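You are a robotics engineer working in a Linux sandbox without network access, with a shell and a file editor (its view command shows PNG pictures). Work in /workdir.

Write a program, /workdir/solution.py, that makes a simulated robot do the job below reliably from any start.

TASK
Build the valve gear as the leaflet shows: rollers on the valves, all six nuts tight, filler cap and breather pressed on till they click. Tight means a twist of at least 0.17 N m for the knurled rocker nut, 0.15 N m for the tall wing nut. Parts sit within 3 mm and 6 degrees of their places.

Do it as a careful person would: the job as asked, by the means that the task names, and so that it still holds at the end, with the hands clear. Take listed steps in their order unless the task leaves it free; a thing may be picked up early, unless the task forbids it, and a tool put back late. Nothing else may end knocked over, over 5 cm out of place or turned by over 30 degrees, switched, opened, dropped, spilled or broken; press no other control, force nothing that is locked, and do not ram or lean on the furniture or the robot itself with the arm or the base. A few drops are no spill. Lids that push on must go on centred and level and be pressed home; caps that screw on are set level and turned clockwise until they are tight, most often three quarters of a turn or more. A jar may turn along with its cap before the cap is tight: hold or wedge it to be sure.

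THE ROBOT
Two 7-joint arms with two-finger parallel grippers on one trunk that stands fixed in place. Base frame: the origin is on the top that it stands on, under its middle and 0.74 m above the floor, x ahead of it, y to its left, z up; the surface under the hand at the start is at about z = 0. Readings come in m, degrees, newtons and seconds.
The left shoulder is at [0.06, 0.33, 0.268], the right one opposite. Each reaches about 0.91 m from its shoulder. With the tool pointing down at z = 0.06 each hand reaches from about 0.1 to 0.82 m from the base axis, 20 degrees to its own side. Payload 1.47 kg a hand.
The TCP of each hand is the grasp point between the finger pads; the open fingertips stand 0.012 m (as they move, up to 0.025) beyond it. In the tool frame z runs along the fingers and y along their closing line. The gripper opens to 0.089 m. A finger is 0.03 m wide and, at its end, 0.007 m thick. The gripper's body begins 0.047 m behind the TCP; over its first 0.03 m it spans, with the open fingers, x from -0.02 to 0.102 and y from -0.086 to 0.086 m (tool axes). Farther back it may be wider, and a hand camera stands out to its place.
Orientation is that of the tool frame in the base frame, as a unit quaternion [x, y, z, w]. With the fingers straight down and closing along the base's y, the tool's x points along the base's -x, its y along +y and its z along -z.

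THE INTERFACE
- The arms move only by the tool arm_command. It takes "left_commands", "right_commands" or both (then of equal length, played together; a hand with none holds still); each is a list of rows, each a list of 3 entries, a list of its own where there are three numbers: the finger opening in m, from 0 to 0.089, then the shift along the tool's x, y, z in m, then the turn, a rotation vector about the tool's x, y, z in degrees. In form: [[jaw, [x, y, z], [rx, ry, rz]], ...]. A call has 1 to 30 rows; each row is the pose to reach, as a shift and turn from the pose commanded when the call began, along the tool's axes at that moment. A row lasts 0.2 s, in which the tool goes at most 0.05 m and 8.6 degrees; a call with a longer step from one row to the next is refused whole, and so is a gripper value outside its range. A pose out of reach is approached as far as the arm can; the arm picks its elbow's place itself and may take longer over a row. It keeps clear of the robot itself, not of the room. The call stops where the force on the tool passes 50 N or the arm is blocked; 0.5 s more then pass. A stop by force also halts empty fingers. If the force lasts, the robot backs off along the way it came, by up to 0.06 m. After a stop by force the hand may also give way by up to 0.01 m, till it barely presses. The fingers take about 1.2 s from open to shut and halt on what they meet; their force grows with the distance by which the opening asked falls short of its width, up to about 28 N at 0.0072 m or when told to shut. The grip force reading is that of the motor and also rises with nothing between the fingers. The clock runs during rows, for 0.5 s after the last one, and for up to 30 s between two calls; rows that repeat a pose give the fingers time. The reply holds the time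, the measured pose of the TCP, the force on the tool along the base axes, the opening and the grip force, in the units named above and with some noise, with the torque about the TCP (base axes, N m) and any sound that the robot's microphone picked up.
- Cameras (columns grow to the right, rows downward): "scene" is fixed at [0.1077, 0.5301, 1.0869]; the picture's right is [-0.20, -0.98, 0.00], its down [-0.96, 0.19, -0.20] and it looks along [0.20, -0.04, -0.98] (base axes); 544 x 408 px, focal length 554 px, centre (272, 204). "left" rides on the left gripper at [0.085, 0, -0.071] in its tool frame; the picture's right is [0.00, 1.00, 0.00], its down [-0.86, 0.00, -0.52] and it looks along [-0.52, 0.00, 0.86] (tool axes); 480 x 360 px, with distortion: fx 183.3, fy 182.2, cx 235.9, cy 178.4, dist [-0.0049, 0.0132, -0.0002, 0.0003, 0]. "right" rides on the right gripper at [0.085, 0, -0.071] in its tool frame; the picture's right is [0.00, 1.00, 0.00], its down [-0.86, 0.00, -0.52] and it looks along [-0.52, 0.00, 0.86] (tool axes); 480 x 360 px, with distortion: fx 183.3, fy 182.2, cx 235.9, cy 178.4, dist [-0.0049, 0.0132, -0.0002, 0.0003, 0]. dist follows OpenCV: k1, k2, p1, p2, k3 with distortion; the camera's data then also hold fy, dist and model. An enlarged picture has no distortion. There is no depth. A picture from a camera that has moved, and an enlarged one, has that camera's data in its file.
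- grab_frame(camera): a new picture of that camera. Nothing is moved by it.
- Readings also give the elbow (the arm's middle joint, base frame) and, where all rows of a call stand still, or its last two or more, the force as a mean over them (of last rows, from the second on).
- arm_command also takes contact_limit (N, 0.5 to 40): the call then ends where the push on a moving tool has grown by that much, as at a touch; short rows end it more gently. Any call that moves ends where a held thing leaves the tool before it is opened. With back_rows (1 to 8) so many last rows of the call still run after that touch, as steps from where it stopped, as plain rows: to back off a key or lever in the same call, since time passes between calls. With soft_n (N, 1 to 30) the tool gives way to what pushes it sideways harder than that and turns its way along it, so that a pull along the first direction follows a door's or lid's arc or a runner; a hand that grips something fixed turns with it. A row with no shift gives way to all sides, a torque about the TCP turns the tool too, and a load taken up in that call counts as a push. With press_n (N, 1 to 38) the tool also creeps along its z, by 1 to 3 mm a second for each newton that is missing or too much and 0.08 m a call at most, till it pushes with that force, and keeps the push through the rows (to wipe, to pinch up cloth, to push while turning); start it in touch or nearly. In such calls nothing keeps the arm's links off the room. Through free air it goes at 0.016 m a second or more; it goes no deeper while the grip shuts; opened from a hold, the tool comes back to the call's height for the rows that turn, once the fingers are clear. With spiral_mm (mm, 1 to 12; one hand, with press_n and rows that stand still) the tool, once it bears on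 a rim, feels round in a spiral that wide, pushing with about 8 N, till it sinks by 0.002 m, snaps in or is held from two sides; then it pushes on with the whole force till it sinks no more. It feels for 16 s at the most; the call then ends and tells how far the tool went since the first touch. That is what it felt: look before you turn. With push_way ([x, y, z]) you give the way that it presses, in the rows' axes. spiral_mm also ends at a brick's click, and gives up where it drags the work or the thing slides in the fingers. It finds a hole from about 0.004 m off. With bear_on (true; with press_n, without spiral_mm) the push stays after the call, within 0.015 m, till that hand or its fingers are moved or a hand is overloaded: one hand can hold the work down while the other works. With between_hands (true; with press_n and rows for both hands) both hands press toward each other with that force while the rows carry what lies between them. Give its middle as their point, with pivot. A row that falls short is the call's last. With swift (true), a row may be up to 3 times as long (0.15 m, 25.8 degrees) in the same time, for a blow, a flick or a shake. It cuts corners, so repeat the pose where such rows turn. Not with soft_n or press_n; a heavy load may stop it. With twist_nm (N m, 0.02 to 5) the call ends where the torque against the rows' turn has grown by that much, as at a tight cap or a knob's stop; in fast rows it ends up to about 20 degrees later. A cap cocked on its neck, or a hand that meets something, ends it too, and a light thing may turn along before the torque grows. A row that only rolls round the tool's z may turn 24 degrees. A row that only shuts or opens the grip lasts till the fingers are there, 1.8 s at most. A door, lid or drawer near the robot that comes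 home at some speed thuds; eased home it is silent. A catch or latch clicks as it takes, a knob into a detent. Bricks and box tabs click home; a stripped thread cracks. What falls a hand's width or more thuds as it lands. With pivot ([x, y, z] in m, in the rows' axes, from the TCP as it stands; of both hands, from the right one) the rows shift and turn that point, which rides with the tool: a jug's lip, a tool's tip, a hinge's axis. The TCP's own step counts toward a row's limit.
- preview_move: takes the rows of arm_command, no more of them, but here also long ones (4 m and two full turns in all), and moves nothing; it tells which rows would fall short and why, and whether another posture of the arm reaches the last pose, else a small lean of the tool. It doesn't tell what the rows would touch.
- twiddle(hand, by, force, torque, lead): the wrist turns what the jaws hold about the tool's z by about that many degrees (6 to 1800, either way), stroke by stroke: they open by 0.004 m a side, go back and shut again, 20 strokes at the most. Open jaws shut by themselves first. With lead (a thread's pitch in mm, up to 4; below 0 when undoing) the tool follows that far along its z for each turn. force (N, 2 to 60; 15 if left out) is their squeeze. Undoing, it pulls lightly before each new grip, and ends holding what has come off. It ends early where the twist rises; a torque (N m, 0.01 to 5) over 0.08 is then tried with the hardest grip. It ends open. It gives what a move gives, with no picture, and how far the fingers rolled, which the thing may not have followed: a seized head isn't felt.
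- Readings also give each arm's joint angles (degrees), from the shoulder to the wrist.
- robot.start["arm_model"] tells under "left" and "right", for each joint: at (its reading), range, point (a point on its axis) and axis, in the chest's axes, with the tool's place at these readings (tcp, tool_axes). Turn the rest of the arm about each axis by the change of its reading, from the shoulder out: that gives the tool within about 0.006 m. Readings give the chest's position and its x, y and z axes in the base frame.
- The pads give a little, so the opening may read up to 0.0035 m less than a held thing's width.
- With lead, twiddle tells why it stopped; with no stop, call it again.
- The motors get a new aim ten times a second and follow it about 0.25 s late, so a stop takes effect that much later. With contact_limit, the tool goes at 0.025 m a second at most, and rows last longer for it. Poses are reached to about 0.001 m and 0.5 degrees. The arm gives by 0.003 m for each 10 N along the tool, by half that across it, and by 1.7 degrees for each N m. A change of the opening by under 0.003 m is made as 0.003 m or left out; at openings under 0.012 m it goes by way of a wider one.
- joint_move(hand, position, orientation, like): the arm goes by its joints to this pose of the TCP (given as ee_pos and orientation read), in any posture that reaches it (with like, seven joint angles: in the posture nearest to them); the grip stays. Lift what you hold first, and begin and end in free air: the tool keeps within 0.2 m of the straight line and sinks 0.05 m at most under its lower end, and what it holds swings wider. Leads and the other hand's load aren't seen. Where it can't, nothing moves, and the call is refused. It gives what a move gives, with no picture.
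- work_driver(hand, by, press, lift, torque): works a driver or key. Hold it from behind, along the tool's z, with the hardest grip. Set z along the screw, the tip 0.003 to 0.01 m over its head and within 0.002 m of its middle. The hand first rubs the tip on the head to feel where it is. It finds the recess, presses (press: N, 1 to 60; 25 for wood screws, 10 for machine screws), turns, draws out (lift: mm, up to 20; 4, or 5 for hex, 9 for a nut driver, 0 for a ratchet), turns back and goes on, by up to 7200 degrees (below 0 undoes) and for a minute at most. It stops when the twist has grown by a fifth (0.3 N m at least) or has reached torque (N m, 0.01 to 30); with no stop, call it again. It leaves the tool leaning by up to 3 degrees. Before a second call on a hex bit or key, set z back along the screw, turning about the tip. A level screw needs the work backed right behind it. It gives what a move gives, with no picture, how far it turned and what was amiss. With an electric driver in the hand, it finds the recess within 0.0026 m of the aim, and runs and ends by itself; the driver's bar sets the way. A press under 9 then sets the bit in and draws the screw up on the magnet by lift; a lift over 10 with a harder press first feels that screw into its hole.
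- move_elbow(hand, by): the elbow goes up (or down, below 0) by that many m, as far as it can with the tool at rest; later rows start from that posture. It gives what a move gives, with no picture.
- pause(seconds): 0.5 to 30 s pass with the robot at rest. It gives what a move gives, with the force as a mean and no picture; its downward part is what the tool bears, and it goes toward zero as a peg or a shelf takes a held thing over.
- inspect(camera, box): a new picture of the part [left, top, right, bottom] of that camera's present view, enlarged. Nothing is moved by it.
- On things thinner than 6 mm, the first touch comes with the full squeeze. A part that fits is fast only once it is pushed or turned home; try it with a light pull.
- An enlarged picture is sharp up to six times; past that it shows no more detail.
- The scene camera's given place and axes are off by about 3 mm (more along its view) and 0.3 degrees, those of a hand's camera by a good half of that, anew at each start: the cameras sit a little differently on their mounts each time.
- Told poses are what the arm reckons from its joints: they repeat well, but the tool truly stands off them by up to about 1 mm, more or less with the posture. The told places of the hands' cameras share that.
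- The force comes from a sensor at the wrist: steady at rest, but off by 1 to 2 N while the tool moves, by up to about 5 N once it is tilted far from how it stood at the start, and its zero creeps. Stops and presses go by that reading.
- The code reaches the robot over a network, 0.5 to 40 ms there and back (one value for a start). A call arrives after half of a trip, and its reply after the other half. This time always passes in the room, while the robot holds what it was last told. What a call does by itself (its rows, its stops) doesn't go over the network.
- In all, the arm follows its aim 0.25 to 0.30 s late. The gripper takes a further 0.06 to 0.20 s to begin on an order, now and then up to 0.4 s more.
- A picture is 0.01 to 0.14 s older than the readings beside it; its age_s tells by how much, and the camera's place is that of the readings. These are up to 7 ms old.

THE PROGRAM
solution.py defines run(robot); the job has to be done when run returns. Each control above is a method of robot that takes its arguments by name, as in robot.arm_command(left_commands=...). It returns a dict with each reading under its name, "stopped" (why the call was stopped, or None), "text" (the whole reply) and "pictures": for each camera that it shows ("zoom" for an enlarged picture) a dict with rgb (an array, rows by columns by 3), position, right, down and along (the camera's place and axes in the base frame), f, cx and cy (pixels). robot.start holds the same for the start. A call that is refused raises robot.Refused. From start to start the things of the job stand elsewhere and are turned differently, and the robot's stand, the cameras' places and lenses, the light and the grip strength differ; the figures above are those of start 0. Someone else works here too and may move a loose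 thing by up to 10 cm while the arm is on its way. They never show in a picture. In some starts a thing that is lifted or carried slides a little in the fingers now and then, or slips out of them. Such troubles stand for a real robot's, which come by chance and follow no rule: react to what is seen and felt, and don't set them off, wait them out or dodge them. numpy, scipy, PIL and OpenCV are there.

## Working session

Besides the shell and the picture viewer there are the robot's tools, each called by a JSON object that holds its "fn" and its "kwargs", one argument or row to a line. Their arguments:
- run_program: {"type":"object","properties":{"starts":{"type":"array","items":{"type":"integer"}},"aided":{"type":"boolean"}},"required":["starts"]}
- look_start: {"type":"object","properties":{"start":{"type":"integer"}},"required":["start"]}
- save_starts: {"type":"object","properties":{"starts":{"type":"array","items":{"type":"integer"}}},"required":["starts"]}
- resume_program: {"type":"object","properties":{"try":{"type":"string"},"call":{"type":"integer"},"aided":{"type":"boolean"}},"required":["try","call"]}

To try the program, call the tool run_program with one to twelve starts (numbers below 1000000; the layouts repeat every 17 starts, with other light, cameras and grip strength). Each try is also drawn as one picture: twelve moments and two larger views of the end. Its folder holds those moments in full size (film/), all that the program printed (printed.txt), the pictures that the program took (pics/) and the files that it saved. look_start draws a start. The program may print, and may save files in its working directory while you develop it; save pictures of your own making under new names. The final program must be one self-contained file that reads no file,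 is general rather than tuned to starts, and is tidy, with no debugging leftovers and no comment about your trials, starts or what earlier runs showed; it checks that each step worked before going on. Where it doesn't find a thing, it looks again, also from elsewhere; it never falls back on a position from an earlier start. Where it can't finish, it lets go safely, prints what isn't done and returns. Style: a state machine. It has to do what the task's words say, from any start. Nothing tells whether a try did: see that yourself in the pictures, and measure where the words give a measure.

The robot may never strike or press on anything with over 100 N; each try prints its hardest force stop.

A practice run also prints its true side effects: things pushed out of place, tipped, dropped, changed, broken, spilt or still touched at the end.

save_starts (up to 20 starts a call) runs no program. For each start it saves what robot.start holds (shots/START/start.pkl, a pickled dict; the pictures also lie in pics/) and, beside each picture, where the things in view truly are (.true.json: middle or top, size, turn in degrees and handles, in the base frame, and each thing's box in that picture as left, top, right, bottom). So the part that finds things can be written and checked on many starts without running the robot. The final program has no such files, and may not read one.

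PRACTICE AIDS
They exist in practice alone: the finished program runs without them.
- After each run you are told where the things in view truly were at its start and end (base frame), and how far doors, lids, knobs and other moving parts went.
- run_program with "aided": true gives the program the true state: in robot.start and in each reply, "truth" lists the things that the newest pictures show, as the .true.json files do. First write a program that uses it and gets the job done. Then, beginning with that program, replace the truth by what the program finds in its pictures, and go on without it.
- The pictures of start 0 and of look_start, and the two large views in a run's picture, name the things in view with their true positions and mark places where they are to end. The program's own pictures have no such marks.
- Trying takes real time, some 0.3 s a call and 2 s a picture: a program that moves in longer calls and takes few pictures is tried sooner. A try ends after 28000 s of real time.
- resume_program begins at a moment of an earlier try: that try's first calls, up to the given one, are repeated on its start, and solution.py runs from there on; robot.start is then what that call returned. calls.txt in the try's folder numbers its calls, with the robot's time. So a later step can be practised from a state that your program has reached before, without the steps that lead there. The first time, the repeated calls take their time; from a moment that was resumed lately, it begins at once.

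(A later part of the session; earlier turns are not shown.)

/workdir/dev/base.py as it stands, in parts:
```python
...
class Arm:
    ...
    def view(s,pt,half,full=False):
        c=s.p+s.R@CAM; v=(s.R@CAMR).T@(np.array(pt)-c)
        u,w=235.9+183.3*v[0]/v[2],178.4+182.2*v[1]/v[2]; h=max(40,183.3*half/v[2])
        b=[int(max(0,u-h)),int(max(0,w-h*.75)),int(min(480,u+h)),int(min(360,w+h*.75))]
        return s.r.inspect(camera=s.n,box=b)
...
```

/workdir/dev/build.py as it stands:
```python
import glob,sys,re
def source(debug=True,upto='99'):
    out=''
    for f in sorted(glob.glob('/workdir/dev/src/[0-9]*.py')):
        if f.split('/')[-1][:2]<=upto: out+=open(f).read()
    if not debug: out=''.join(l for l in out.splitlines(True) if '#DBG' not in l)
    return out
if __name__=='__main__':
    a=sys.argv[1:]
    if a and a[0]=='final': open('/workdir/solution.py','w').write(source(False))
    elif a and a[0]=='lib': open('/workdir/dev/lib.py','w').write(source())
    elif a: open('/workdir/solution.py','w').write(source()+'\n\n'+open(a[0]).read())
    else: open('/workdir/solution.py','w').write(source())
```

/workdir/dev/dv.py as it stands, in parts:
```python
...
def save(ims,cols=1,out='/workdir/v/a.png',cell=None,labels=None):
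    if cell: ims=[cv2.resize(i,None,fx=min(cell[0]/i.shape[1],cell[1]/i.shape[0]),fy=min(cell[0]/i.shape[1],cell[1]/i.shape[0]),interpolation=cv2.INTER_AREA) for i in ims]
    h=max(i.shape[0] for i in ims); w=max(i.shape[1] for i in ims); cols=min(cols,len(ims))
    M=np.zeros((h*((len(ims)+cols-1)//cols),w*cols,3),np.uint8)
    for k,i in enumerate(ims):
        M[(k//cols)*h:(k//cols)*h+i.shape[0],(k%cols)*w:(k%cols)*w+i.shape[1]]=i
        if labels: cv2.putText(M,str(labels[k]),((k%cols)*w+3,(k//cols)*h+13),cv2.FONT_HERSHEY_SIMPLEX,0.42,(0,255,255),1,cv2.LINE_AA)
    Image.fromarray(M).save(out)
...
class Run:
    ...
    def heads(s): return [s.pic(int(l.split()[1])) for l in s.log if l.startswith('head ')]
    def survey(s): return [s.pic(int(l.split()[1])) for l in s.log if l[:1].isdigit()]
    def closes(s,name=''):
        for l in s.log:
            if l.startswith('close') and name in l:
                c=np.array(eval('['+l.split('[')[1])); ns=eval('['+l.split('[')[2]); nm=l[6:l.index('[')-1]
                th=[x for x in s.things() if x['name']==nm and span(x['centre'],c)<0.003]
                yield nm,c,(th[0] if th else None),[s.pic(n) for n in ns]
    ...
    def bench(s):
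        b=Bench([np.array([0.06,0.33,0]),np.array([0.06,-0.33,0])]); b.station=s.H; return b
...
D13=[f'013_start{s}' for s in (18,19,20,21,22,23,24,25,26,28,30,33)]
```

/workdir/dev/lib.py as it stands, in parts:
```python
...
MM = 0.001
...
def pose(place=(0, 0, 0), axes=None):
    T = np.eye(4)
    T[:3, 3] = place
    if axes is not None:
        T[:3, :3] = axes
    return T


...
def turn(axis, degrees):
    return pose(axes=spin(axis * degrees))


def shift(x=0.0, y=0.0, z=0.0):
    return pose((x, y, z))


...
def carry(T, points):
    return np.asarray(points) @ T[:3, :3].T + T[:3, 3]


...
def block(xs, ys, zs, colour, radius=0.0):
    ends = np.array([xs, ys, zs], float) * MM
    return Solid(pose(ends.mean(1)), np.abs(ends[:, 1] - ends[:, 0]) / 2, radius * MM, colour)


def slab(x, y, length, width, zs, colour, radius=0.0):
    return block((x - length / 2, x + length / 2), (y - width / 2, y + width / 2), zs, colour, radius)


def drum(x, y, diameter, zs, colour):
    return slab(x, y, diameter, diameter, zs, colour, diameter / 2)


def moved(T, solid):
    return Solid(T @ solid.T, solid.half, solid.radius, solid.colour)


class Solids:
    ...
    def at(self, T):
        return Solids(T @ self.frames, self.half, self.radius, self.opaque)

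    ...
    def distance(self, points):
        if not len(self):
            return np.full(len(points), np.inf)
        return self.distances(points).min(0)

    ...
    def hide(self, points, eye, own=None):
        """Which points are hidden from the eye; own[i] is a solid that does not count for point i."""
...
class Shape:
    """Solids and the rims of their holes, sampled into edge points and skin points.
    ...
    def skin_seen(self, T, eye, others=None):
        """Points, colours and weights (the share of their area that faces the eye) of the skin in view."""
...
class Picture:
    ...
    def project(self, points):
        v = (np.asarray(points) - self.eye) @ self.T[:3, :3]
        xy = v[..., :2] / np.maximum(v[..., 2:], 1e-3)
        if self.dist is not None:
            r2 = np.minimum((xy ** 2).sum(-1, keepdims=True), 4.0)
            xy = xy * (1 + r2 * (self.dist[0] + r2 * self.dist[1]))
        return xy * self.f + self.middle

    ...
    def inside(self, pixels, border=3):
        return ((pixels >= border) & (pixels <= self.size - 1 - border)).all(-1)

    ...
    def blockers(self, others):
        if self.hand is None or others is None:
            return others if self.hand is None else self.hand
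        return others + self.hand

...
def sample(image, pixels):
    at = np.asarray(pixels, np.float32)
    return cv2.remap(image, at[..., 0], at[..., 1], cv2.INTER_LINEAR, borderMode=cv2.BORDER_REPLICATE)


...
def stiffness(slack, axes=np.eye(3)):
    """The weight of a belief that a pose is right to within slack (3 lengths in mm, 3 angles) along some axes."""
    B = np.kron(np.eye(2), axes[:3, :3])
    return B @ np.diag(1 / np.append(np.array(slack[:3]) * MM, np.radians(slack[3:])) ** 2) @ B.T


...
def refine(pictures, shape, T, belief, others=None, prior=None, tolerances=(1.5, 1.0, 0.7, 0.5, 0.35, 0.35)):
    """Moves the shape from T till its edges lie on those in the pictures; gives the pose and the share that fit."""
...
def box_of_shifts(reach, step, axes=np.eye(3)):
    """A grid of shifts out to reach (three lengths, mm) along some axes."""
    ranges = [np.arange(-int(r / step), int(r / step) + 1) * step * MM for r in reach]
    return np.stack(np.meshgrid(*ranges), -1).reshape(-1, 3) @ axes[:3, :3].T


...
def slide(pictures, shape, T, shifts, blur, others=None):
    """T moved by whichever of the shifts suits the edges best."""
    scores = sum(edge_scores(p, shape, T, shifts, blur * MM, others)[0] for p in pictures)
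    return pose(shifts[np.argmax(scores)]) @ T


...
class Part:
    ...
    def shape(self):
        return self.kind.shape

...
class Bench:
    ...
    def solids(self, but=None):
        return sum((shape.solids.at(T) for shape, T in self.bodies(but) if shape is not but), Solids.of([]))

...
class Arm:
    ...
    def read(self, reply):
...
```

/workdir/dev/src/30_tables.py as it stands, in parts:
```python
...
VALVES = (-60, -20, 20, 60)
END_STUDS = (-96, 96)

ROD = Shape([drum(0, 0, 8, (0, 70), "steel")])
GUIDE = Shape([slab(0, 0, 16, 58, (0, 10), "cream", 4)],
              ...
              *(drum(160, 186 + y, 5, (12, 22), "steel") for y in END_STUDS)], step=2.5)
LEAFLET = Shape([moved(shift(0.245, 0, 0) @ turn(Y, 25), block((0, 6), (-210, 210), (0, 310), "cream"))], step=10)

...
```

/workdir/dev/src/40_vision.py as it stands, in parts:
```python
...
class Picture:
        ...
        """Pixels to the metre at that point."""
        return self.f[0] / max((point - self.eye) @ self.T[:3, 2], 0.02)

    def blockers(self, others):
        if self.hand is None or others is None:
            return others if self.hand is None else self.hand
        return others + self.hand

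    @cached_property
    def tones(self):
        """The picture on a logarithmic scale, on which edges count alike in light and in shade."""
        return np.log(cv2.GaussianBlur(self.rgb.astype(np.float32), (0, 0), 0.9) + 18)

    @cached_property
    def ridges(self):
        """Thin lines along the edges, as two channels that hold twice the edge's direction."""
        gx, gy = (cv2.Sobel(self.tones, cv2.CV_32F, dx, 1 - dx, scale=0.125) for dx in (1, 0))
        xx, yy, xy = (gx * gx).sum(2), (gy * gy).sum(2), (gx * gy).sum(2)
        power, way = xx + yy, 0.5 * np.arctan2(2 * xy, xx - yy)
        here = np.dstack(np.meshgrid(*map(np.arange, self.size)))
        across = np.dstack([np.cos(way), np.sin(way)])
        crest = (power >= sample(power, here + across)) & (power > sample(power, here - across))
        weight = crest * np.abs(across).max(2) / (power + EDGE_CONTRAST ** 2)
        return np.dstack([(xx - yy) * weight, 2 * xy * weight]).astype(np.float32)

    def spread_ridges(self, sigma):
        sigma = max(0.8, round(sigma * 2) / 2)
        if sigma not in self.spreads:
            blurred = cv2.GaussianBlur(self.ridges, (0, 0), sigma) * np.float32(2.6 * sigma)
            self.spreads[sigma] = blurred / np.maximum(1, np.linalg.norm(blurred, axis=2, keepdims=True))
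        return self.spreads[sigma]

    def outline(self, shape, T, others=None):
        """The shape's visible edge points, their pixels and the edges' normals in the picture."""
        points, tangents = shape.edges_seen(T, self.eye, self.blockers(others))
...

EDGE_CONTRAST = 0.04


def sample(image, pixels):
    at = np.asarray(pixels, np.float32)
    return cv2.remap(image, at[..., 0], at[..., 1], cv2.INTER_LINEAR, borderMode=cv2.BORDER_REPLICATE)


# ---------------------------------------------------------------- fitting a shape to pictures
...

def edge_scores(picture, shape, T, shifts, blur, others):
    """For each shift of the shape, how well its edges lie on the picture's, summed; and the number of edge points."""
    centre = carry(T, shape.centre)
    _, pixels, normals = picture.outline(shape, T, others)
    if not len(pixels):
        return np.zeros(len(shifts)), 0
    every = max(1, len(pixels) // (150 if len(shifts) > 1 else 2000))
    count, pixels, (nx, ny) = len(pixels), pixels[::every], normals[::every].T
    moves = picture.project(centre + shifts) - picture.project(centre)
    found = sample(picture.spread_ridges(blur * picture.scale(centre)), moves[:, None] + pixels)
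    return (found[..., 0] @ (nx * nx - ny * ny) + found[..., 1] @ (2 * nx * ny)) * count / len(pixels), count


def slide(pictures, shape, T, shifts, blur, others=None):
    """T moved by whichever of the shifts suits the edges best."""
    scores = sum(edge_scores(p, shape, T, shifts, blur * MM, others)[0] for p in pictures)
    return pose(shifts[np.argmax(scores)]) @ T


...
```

View /workdir/v/a.png

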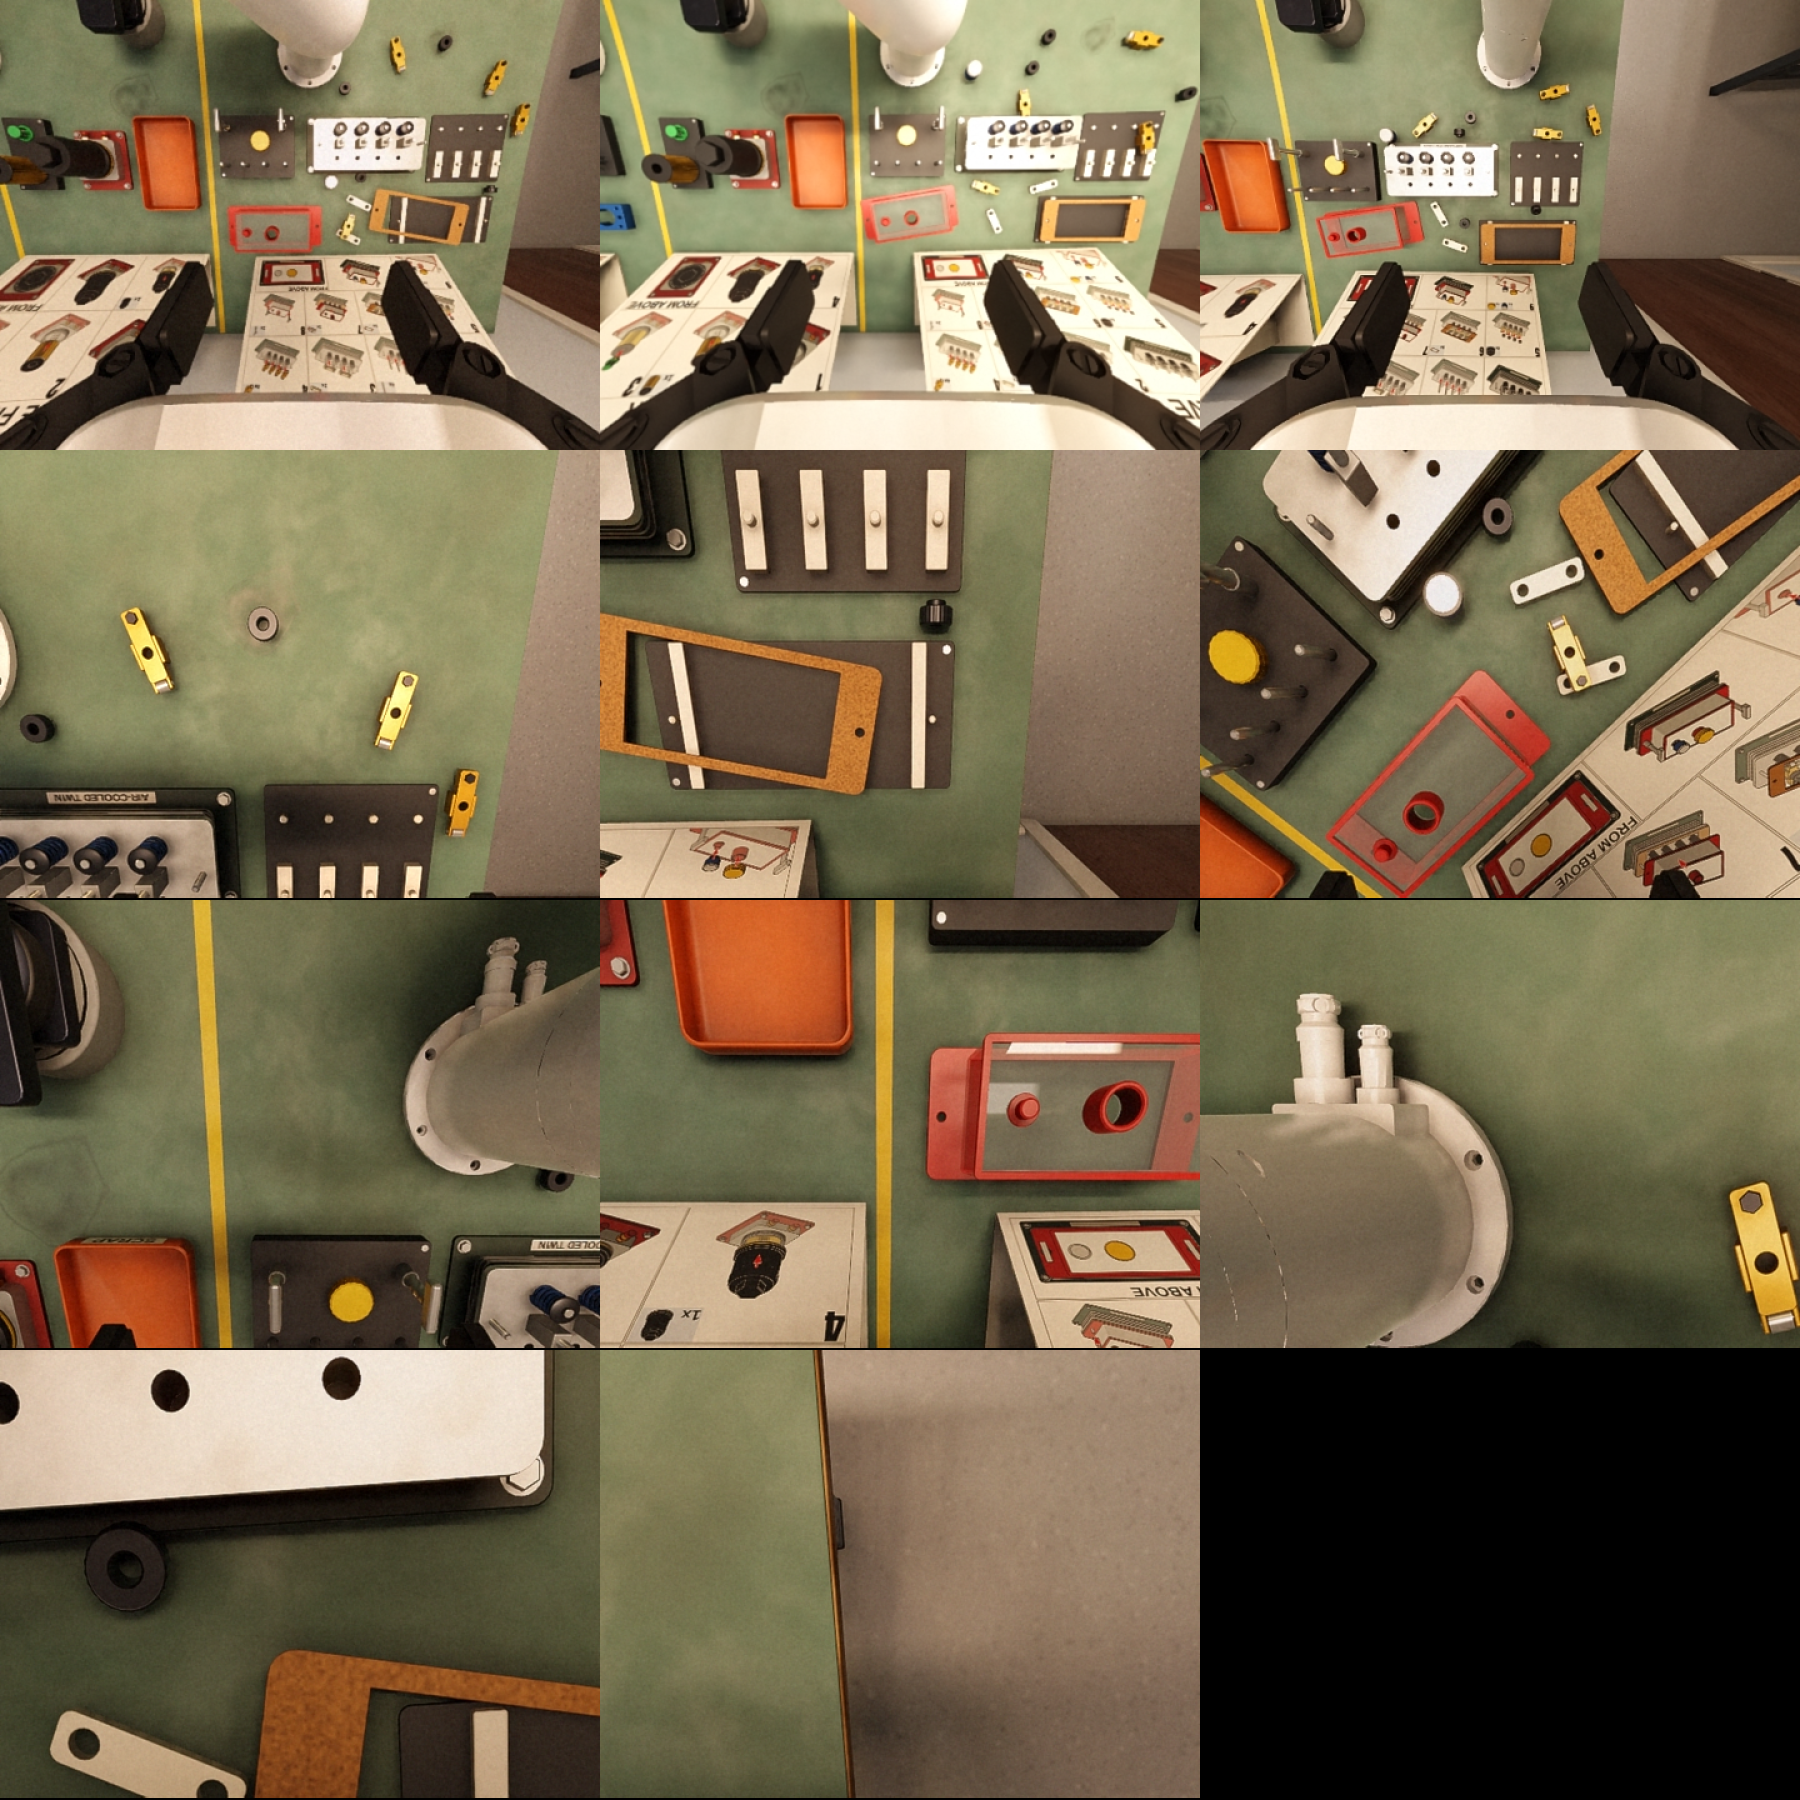

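View /workdir/start0/pics/000_scene.png

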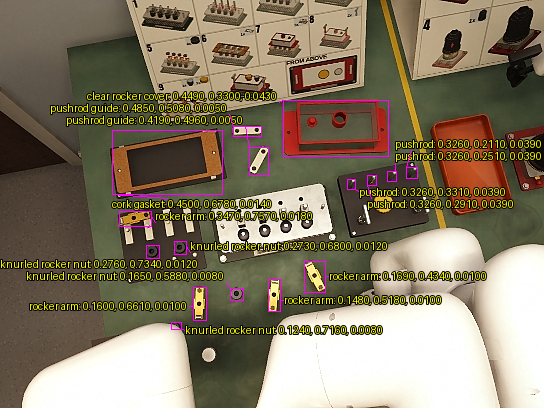

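```bash
cd /workdir; python3 - <<'E'
f='dev/src/30_tables.py'; s=open(f).read()
a=s.index('ROD = Shape'); b=s.index('LEAFLET = ')
new='''ROD = Shape([drum(0, 0, 7.8, (0, 69), "steel")])
GUIDE = Shape([slab(0, 0, 16, 58, (0, 10), "cream", 4.2)],
              [(0, y, z, 9, side) for y in (-20, 20) for z, side in ((0, -1), (10, 1))])
ROCKER = Shape([block((-21, 30.5), (-7.5, 7.5), (6.2, 16), "gold", 2.5),
                *(block((-9.5, 9.5), (s * 7.5, s * 10.2), (0, 16), "gold") for s in (-1, 1)),
                *(block((-29.5, -21), (s * 4.5, s * 7.5), (6.8, 15.3), "gold") for s in (-1, 1)),
                moved(shift(-25 * MM, 0, 11 * MM) @ turn(X, 90), drum(0, 0, 10, (-4.3, 4.3), "steel")),
                drum(25, 0, 8.2, (16, 19), "black")],
               [(0, 0, 16, 8.6, 1), (0, 0, 6.2, 8.6, -1)])
NUT = Shape([drum(0, 0, 22, (3.4, 14.8), "black"), drum(0, 0, 13.5, (0, 3.4), "black")],
            [(0, 0, 14.8, 9.3, 1), (0, 0, 0, 9, -1)], 1.2)
GASKET = Shape([*(block((s * 38.8, s * 47), (-76, 76), (0, 4), "cork") for s in (-1, 1)),
                *(block((-47, 47), (s * 76, s * 106), (0, 4), "cork") for s in (-1, 1))],
               [(0, y, z, 7, side) for y in END_STUDS for z, side in ((0, -1), (4, 1))], 2.5)
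COVER = Shape([*(block((-47, 47), (s * 76.3, s * 106), (0, 4.4), "red") for s in (-1, 1)),
               *(block((s * 39.5, s * 47), (-76.3, 76.3), (0, 4.4), "red") for s in (-1, 1)),
               slab(0, 0, 84, 158, (5, 62), "clear"),
               *(block((s * 38, s * 43), (-79.8, 79.8), (59, 61.3), "red") for s in (-1, 1)),
               *(block((-38, 38), (s * 74.5, s * 79.8), (59, 61.3), "red") for s in (-1, 1)),
               drum(0, 0, 27.6, (63, 84.3), "red"),
               drum(0, -52, 19.7, (62, 64), "red"), drum(0, -52, 11.6, (64, 74.2), "red")],
              [(0, y, 4.4, 7, 1) for y in END_STUDS] + [(0, 0, 84.3, 20, 1)], 2.5)
WING_NUT = Shape([drum(0, 0, 14, (0, 22.5), "steel"), drum(0, 0, 9.8, (22.5, 65), "steel"),
                  slab(0, 0, 37.5, 7.7, (65, 77), "steel", 2.5)])
CAP = Shape([drum(0, 0, 37.4, (0, 15.5), "yellow")], [(0, 0, 0, 28, -1)])
BREATHER = Shape([drum(0, 0, 17.5, (0, 11), "black"), drum(0, 0, 24, (11, 29), "blue"),
                  drum(0, 0, 24, (29, 33), "steel")])

HEAD = Shape([slab(0, 0, 125, 233, (0, 5.5), "dark", 6), slab(0, 0, 96, 214, (5.5, 42.5), "dark", 8),
              slab(0, 0, 96, 214, (42.5, 50), "steel", 8),
              *(slab(0, y, 14.7, 14.7, (50, 83.8), "steel") for y in VALVES),
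              *(drum(0, y, 8, (83.8, 106), "steel") for y in VALVES),
              *(drum(-25, y, 19.3, (50, 77), "blue") for y in VALVES),
              *(drum(-25, y, 21, (77, 79), "black") for y in VALVES),
              *(drum(-25, y, 6.5, (79, 83.2), "steel") for y in VALVES),
              *(drum(0, y, 5.6, (50, 74.3), "steel") for y in END_STUDS)],
             [(25, y, 50, 8.4, 1) for y in VALVES], 2.5)
HOLDER = Shape([slab(0, -222, 124, 156, (0, 22), "dark", 4)], step=3)
TRAY = Shape([slab(5.5, 221.7, 139, 155.5, (0, 4), "dark", 4),
              *(slab(37.2, 222 + y, 53.7, 14.2, (4, 13.7), "cream") for y in VALVES),
              *(drum(37.2, 222 + y, 6.2, (13.7, 21), "steel") for y in VALVES),
              *(drum(-34, 222 + y, 6.2, (4, 11), "steel") for y in VALVES)], step=2.5)
RACK = Shape([slab(160.2, 185, 107.5, 223.5, (0, 4), "dark", 4),
              *(slab(160.2, 186 + y, 104.5, 10.5, (4, 11.5), "cream") for y in (-86, 86)),
              *(drum(160.2, 186 + y, 5.2, (4, 18), "steel") for y in END_STUDS)], step=2.5)
'''
open(f,'w').write(s[:a]+new+s[b:])
E
cat > /tmp/a.py <<'E'
from dv import *
import collections
SH={'rocker arm':ROCKER,'knurled rocker nut':NUT,'pushrod guide':GUIDE,'cork gasket':GASKET,'clear rocker cover':COVER}
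data=collections.defaultdict(list)
for n in D13:
    r=Run(n); b=r.bench(); pics=r.survey()+r.heads()
    items=[(HEAD,r.H),(HOLDER,r.H),(TRAY,r.H),(RACK,r.H)]
    for nm,c,th,ps in r.closes():
        pics+=ps
        if nm in SH and th and th['tilt']<2 and nm in('knurled rocker nut','rocker arm','pushrod guide','cork gasket'):
            s=SH[nm]; T=turn(Z,th['yaw']+90); T=pose(c-carry(T,s.centre))@T
            if ps: T,sh=refine(ps,s,slide(ps,s,T,box_of_shifts((3,3,1),1),1.0),stiffness((3,3,2,1,1,5)))
            items.append((s,T))
        if nm=='clear rocker cover' and th:
            items.append((COVER,shift(*c[:2],0)@turn(Z,th['yaw']+90)))
    others=sum((s.solids.at(T) for s,T in items),b.robot.solids)+LEAFLET.solids.at(r.H)
    for p in pics:
        im=cv2.GaussianBlur(p.rgb.astype(np.float32),(0,0),1.0)
        g=carry(r.H,np.array([(x,y,0.0005) for x in np.arange(-0.25,0.23,0.012) for y in np.arange(-0.3,0.3,0.012)]))
        g=g[others.distance(g)>0.004]; px=p.project(g); ok=p.inside(px)&~p.blockers(others).hide(g,p.eye)
        if ok.sum()<10: continue
        G=sample(im,px[ok][None])[0]; ref=np.median(G,0)
        data['green'].append(np.c_[G,np.tile(ref,(len(G),1)),np.full(len(G),r.start)][::5])
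        for s,T in items:
            pts,col,w=s.skin_seen(T,p.eye,p.blockers(others)); px=p.project(pts); ok=p.inside(px)&(w>0.5)
            if ok.sum()<10: continue
            V=sample(im,px[ok][None])[0]
            for c in set(col[ok]):
                v=V[col[ok]==c]; v=v[np.random.permutation(len(v))[:60]]
                key=c+('_nut' if s is NUT else '_guide' if s is GUIDE else '_head' if s is HEAD else '')
                data[key].append(np.c_[v,np.tile(ref,(len(v),1)),np.full(len(v),r.start)])
data={k:np.vstack(v) for k,v in data.items()}; pickle.dump(data,open('dev/colours.pkl','wb'))
def feat(v):
    L=np.log(v+8); return np.c_[L[:,0]-L[:,1],L[:,1]-L[:,2],L.mean(1)]
for k,v in sorted(data.items()):
    f=feat(v[:,:3]); fr=f-feat(v[:,3:6]); q=lambda a:np.percentile(a,[8,50,92]).round(2)
    print(f'{k:12s}{len(v):6d} rg',q(f[:,0]),'gb',q(f[:,1]),'L',q(f[:,2]),'| rel rg',q(fr[:,0]),'gb',q(fr[:,1]),'L',q(fr[:,2]))
v=data['green']
for s in np.unique(v[:,6]):
    f=feat(v[v[:,6]==s][:,:3]); print(int(s),np.percentile(f,[3,50,97],axis=0).T.round(2).tolist())
E
time ./py /tmp/a.py
```

```text
black         2580 rg [0.11 0.2  0.4 ] gb [0.1  0.28 0.87] L [3.53 4.21 5.02] | rel rg [0.15 0.23 0.44] gb [-0.2  -0.03  0.57] L [-1.15 -0.54  0.25]
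black_head    3798 rg [0.08 0.15 0.23] gb [0.06 0.13 0.21] L [3.66 4.19 4.77] | rel rg [0.13 0.19 0.25] gb [-0.23 -0.18 -0.12] L [-1.1  -0.51  0.08]
black_nut    16718 rg [-0.02  0.12  0.2 ] gb [0.08 0.15 0.27] L [2.98 3.98 4.79] | rel rg [0.02 0.17 0.21] gb [-0.23 -0.17 -0.04] L [-1.75 -0.67  0.1 ]
blue_head     2749 rg [-0.22 -0.07  0.11] gb [-0.37 -0.24  0.04] L [3.09 3.52 4.1 ] | rel rg [-0.18 -0.04  0.14] gb [-0.66 -0.54 -0.27] L [-1.69 -1.25 -0.64]
cork          6723 rg [0.33 0.43 0.53] gb [0.61 0.73 0.81] L [4.3  4.73 4.99] | rel rg [0.37 0.46 0.57] gb [0.31 0.42 0.49] L [-0.25  0.02  0.22]
cream        10403 rg [0.02 0.1  0.25] gb [0.09 0.17 0.33] L [4.12 5.3  5.49] | rel rg [0.06 0.13 0.28] gb [-0.22 -0.16  0.01] L [-0.61  0.59  0.87]
cream_guide  13543 rg [0.   0.07 0.14] gb [0.07 0.16 0.36] L [4.37 5.34 5.52] | rel rg [0.03 0.11 0.17] gb [-0.22 -0.15  0.05] L [-0.33  0.64  0.89]
dark         27875 rg [0.11 0.17 0.25] gb [0.11 0.18 0.32] L [3.64 4.18 4.61] | rel rg [0.15 0.21 0.27] gb [-0.19 -0.13  0.01] L [-0.99 -0.5  -0.14]
dark_head    16472 rg [-0.08  0.04  0.15] gb [0.13 0.26 0.35] L [3.01 4.15 5.17] | rel rg [-0.04  0.07  0.17] gb [-0.18 -0.05  0.03] L [-1.67 -0.54  0.43]
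gold         13453 rg [0.03 0.26 0.39] gb [0.24 1.   1.41] L [3.72 4.82 5.42] | rel rg [0.07 0.3  0.42] gb [-0.06  0.7   1.09] L [-1.08  0.08  0.66]
green        13703 rg [-0.09 -0.03  0.04] gb [0.22 0.31 0.36] L [4.28 4.73 5.  ] | rel rg [-0.04 -0.01  0.06] gb [-0.05 -0.    0.04] L [-0.34 -0.    0.17]
red           7736 rg [0.3  1.05 1.44] gb [0.16 0.25 0.34] L [4.1  4.5  4.97] | rel rg [0.33 1.08 1.47] gb [-0.11 -0.04  0.04] L [-0.57 -0.25  0.19]
steel         7330 rg [0.03 0.11 0.23] gb [0.08 0.18 0.37] L [4.46 5.11 5.46] | rel rg [0.06 0.14 0.26] gb [-0.22 -0.14  0.05] L [-0.3   0.35  0.78]
steel_head   12482 rg [0.   0.08 0.15] gb [0.03 0.11 0.21] L [4.54 5.32 5.55] | rel rg [0.05 0.11 0.17] gb [-0.27 -0.19 -0.11] L [-0.24  0.58  1.01]
18 [[-0.05, -0.01, 0.21], [0.23, 0.33, 0.37], [4.22, 4.72, 4.98]]
19 [[-0.12, -0.08, 0.17], [0.18, 0.27, 0.35], [3.99, 4.76, 5.03]]
20 [[-0.04, -0.0, 0.22], [0.23, 0.33, 0.39], [4.08, 4.76, 5.03]]
21 [[-0.04, 0.0, 0.44], [0.23, 0.34, 0.76], [3.84, 4.65, 4.98]]
22 [[-0.13, -0.09, 0.07], [0.18, 0.28, 0.36], [4.19, 4.79, 5.06]]
23 [[-0.06, -0.02, 0.13], [0.19, 0.29, 0.34], [4.23, 4.77, 4.97]]
24 [[-0.12, -0.07, 0.11], [0.2, 0.3, 0.36], [3.98, 4.53, 4.8]]
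25 [[-0.09, -0.05, 0.09], [0.18, 0.27, 0.33], [4.22, 4.81, 5.01]]
26 [[-0.07, -0.03, 0.07], [0.2, 0.31, 0.37], [4.3, 4.94, 5.13]]
28 [[-0.1, -0.06, 0.03], [0.13, 0.22, 0.26], [4.3, 4.86, 5.13]]
30 [[-0.09, -0.05, 0.07], [0.23, 0.34, 0.39], [4.04, 4.59, 4.9]]
33 [[-0.06, -0.02, 0.11], [0.21, 0.32, 0.38], [4.09, 4.71, 5.01]]
real	0m41.900s
user	0m40.501s
sys	0m0.562s
```

```bash
cd /workdir; python3 - <<'E'
f='dev/src/40_vision.py'; s=open(f).read()
s=s.replace('''    @cached_property
    def ridges(self):''','''    @cached_property
    def tints(self):
        """How well each pixel suits each colour, from 0 to 1; colours are judged against the bench's green."""
        r, g, b = cv2.split(np.log(cv2.GaussianBlur(self.rgb.astype(np.float32), (0, 0), 1.0) + 8))
        hues = np.dstack([r - g, g - b, (r + g + b) / 3])
        bench = hues[(r - g < 0.06) & (g - b > 0.15) & (g - b < 0.5) & (2 * g - r - b > 0.24) & (g > 3.8)]
        warm, yellow, light = cv2.split(hues - (np.median(bench, 0) if len(bench) > 3000 else BENCH_GREEN))
        green = (ramp(yellow - warm, -0.22, -0.12) * ramp(yellow, 0.22, 0.12) * ramp(light, -1.6, -1.2)
                 * ramp(light, 0.55, 0.35))
        grey = (1 - green) * ramp(yellow, 0.25, 0.1) * ramp(warm, 0.5, 0.35)
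        golden = ramp(yellow, 0.12, 0.25) * ramp(yellow - 1.3 * warm, -0.05, 0.1)
        dark = grey * ramp(light, 0.4, 0.15)
        return {"green": green, "steel": grey, "black": dark, "dark": dark, "cream": grey * ramp(light, 0.0, 0.3),
                "gold": golden, "yellow": golden, "blue": grey * ramp(yellow, -0.15, -0.35),
                "cork": ramp(warm, 0.25, 0.33) * ramp(yellow - 0.45 * warm, -0.05, 0.05) * (1 - golden),
                "red": ramp(warm - yellow, 0.5, 0.7)}

    @cached_property
    def ridges(self):''')
s=s.replace('''EDGE_CONTRAST = 0.04

''','''EDGE_CONTRAST = 0.04
BENCH_GREEN = np.float32([-0.03, 0.31, 4.7])


def ramp(value, zero, one):
    return np.clip((value - zero) / (one - zero), 0, 1)

''')
s=s.replace('''def slide(pictures''','''def tint_scores(picture, shape, T, shifts, others):
    """For each shift of the shape, how much of its skin has the right colour; and how much skin is in view."""
    centre = carry(T, shape.centre)
    points, colours, weights = shape.skin_seen(T, picture.eye, picture.blockers(others))
    pixels = picture.project(points)
    weights = weights * picture.inside(pixels)
    every = max(1, len(points) // (100 if len(shifts) > 1 else 2000))
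    moves, scores = picture.project(centre + shifts) - picture.project(centre), np.zeros(len(shifts))
    for colour in set(colours[::every]):
        which = np.nonzero(colours[::every] == colour)[0] * every
        scores += sample(picture.tints[colour], moves[:, None] + pixels[which]) @ weights[which]
    return scores * weights.sum() / max(weights[::every].sum(), 1e-9), weights.sum()


def merits(pictures, shape, T, shifts, blur, others):
    """For each shift of the shape, how much it explains of the pictures, in millimetres of edge."""
    total, step = np.zeros(len(shifts)), shape.step / MM
    for picture in pictures:
        edges, count = edge_scores(picture, shape, T, shifts, blur * MM, others)
        tint, area = tint_scores(picture, shape, T, shifts, others)
        total += (edges - 0.2 * count) * step + (tint - 0.5 * area) * 0.5 * step ** 2
    return total


def tint_share(pictures, shape, T, others):
    tint, area = (sum(v) for v in zip(*(tint_scores(p, shape, T, STAY, others) for p in pictures)))
    return float(tint[0]) / max(area, 10)


def slide(pictures''')
s=s.replace('''def edge_scores(''','''STAY = np.zeros((1, 3))


def edge_scores(''')
open(f,'w').write(s)
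E
cat > /tmp/a.py <<'E'
from dv import *
COL={'green':(0,90,0),'dark':(70,70,70),'cream':(255,255,255),'gold':(255,220,0),'cork':(200,110,40),'red':(255,0,0),'blue':(0,0,255)}
ims=[]
for n,k in (('013_start21',2),('013_start24',0),('013_start33',1),('013_start18',3),('013_start26',0),('013_start30',1)):
    r=Run(n); p=r.survey()[k]; t=p.tints
    ims+=[p.rgb,np.clip(sum(t[c][...,None]*np.array(v) for c,v in COL.items()),0,255).astype(np.uint8)]
save(ims,4,cell=(440,330))
E
./py /tmp/a.py
```

```text
(no output)
```

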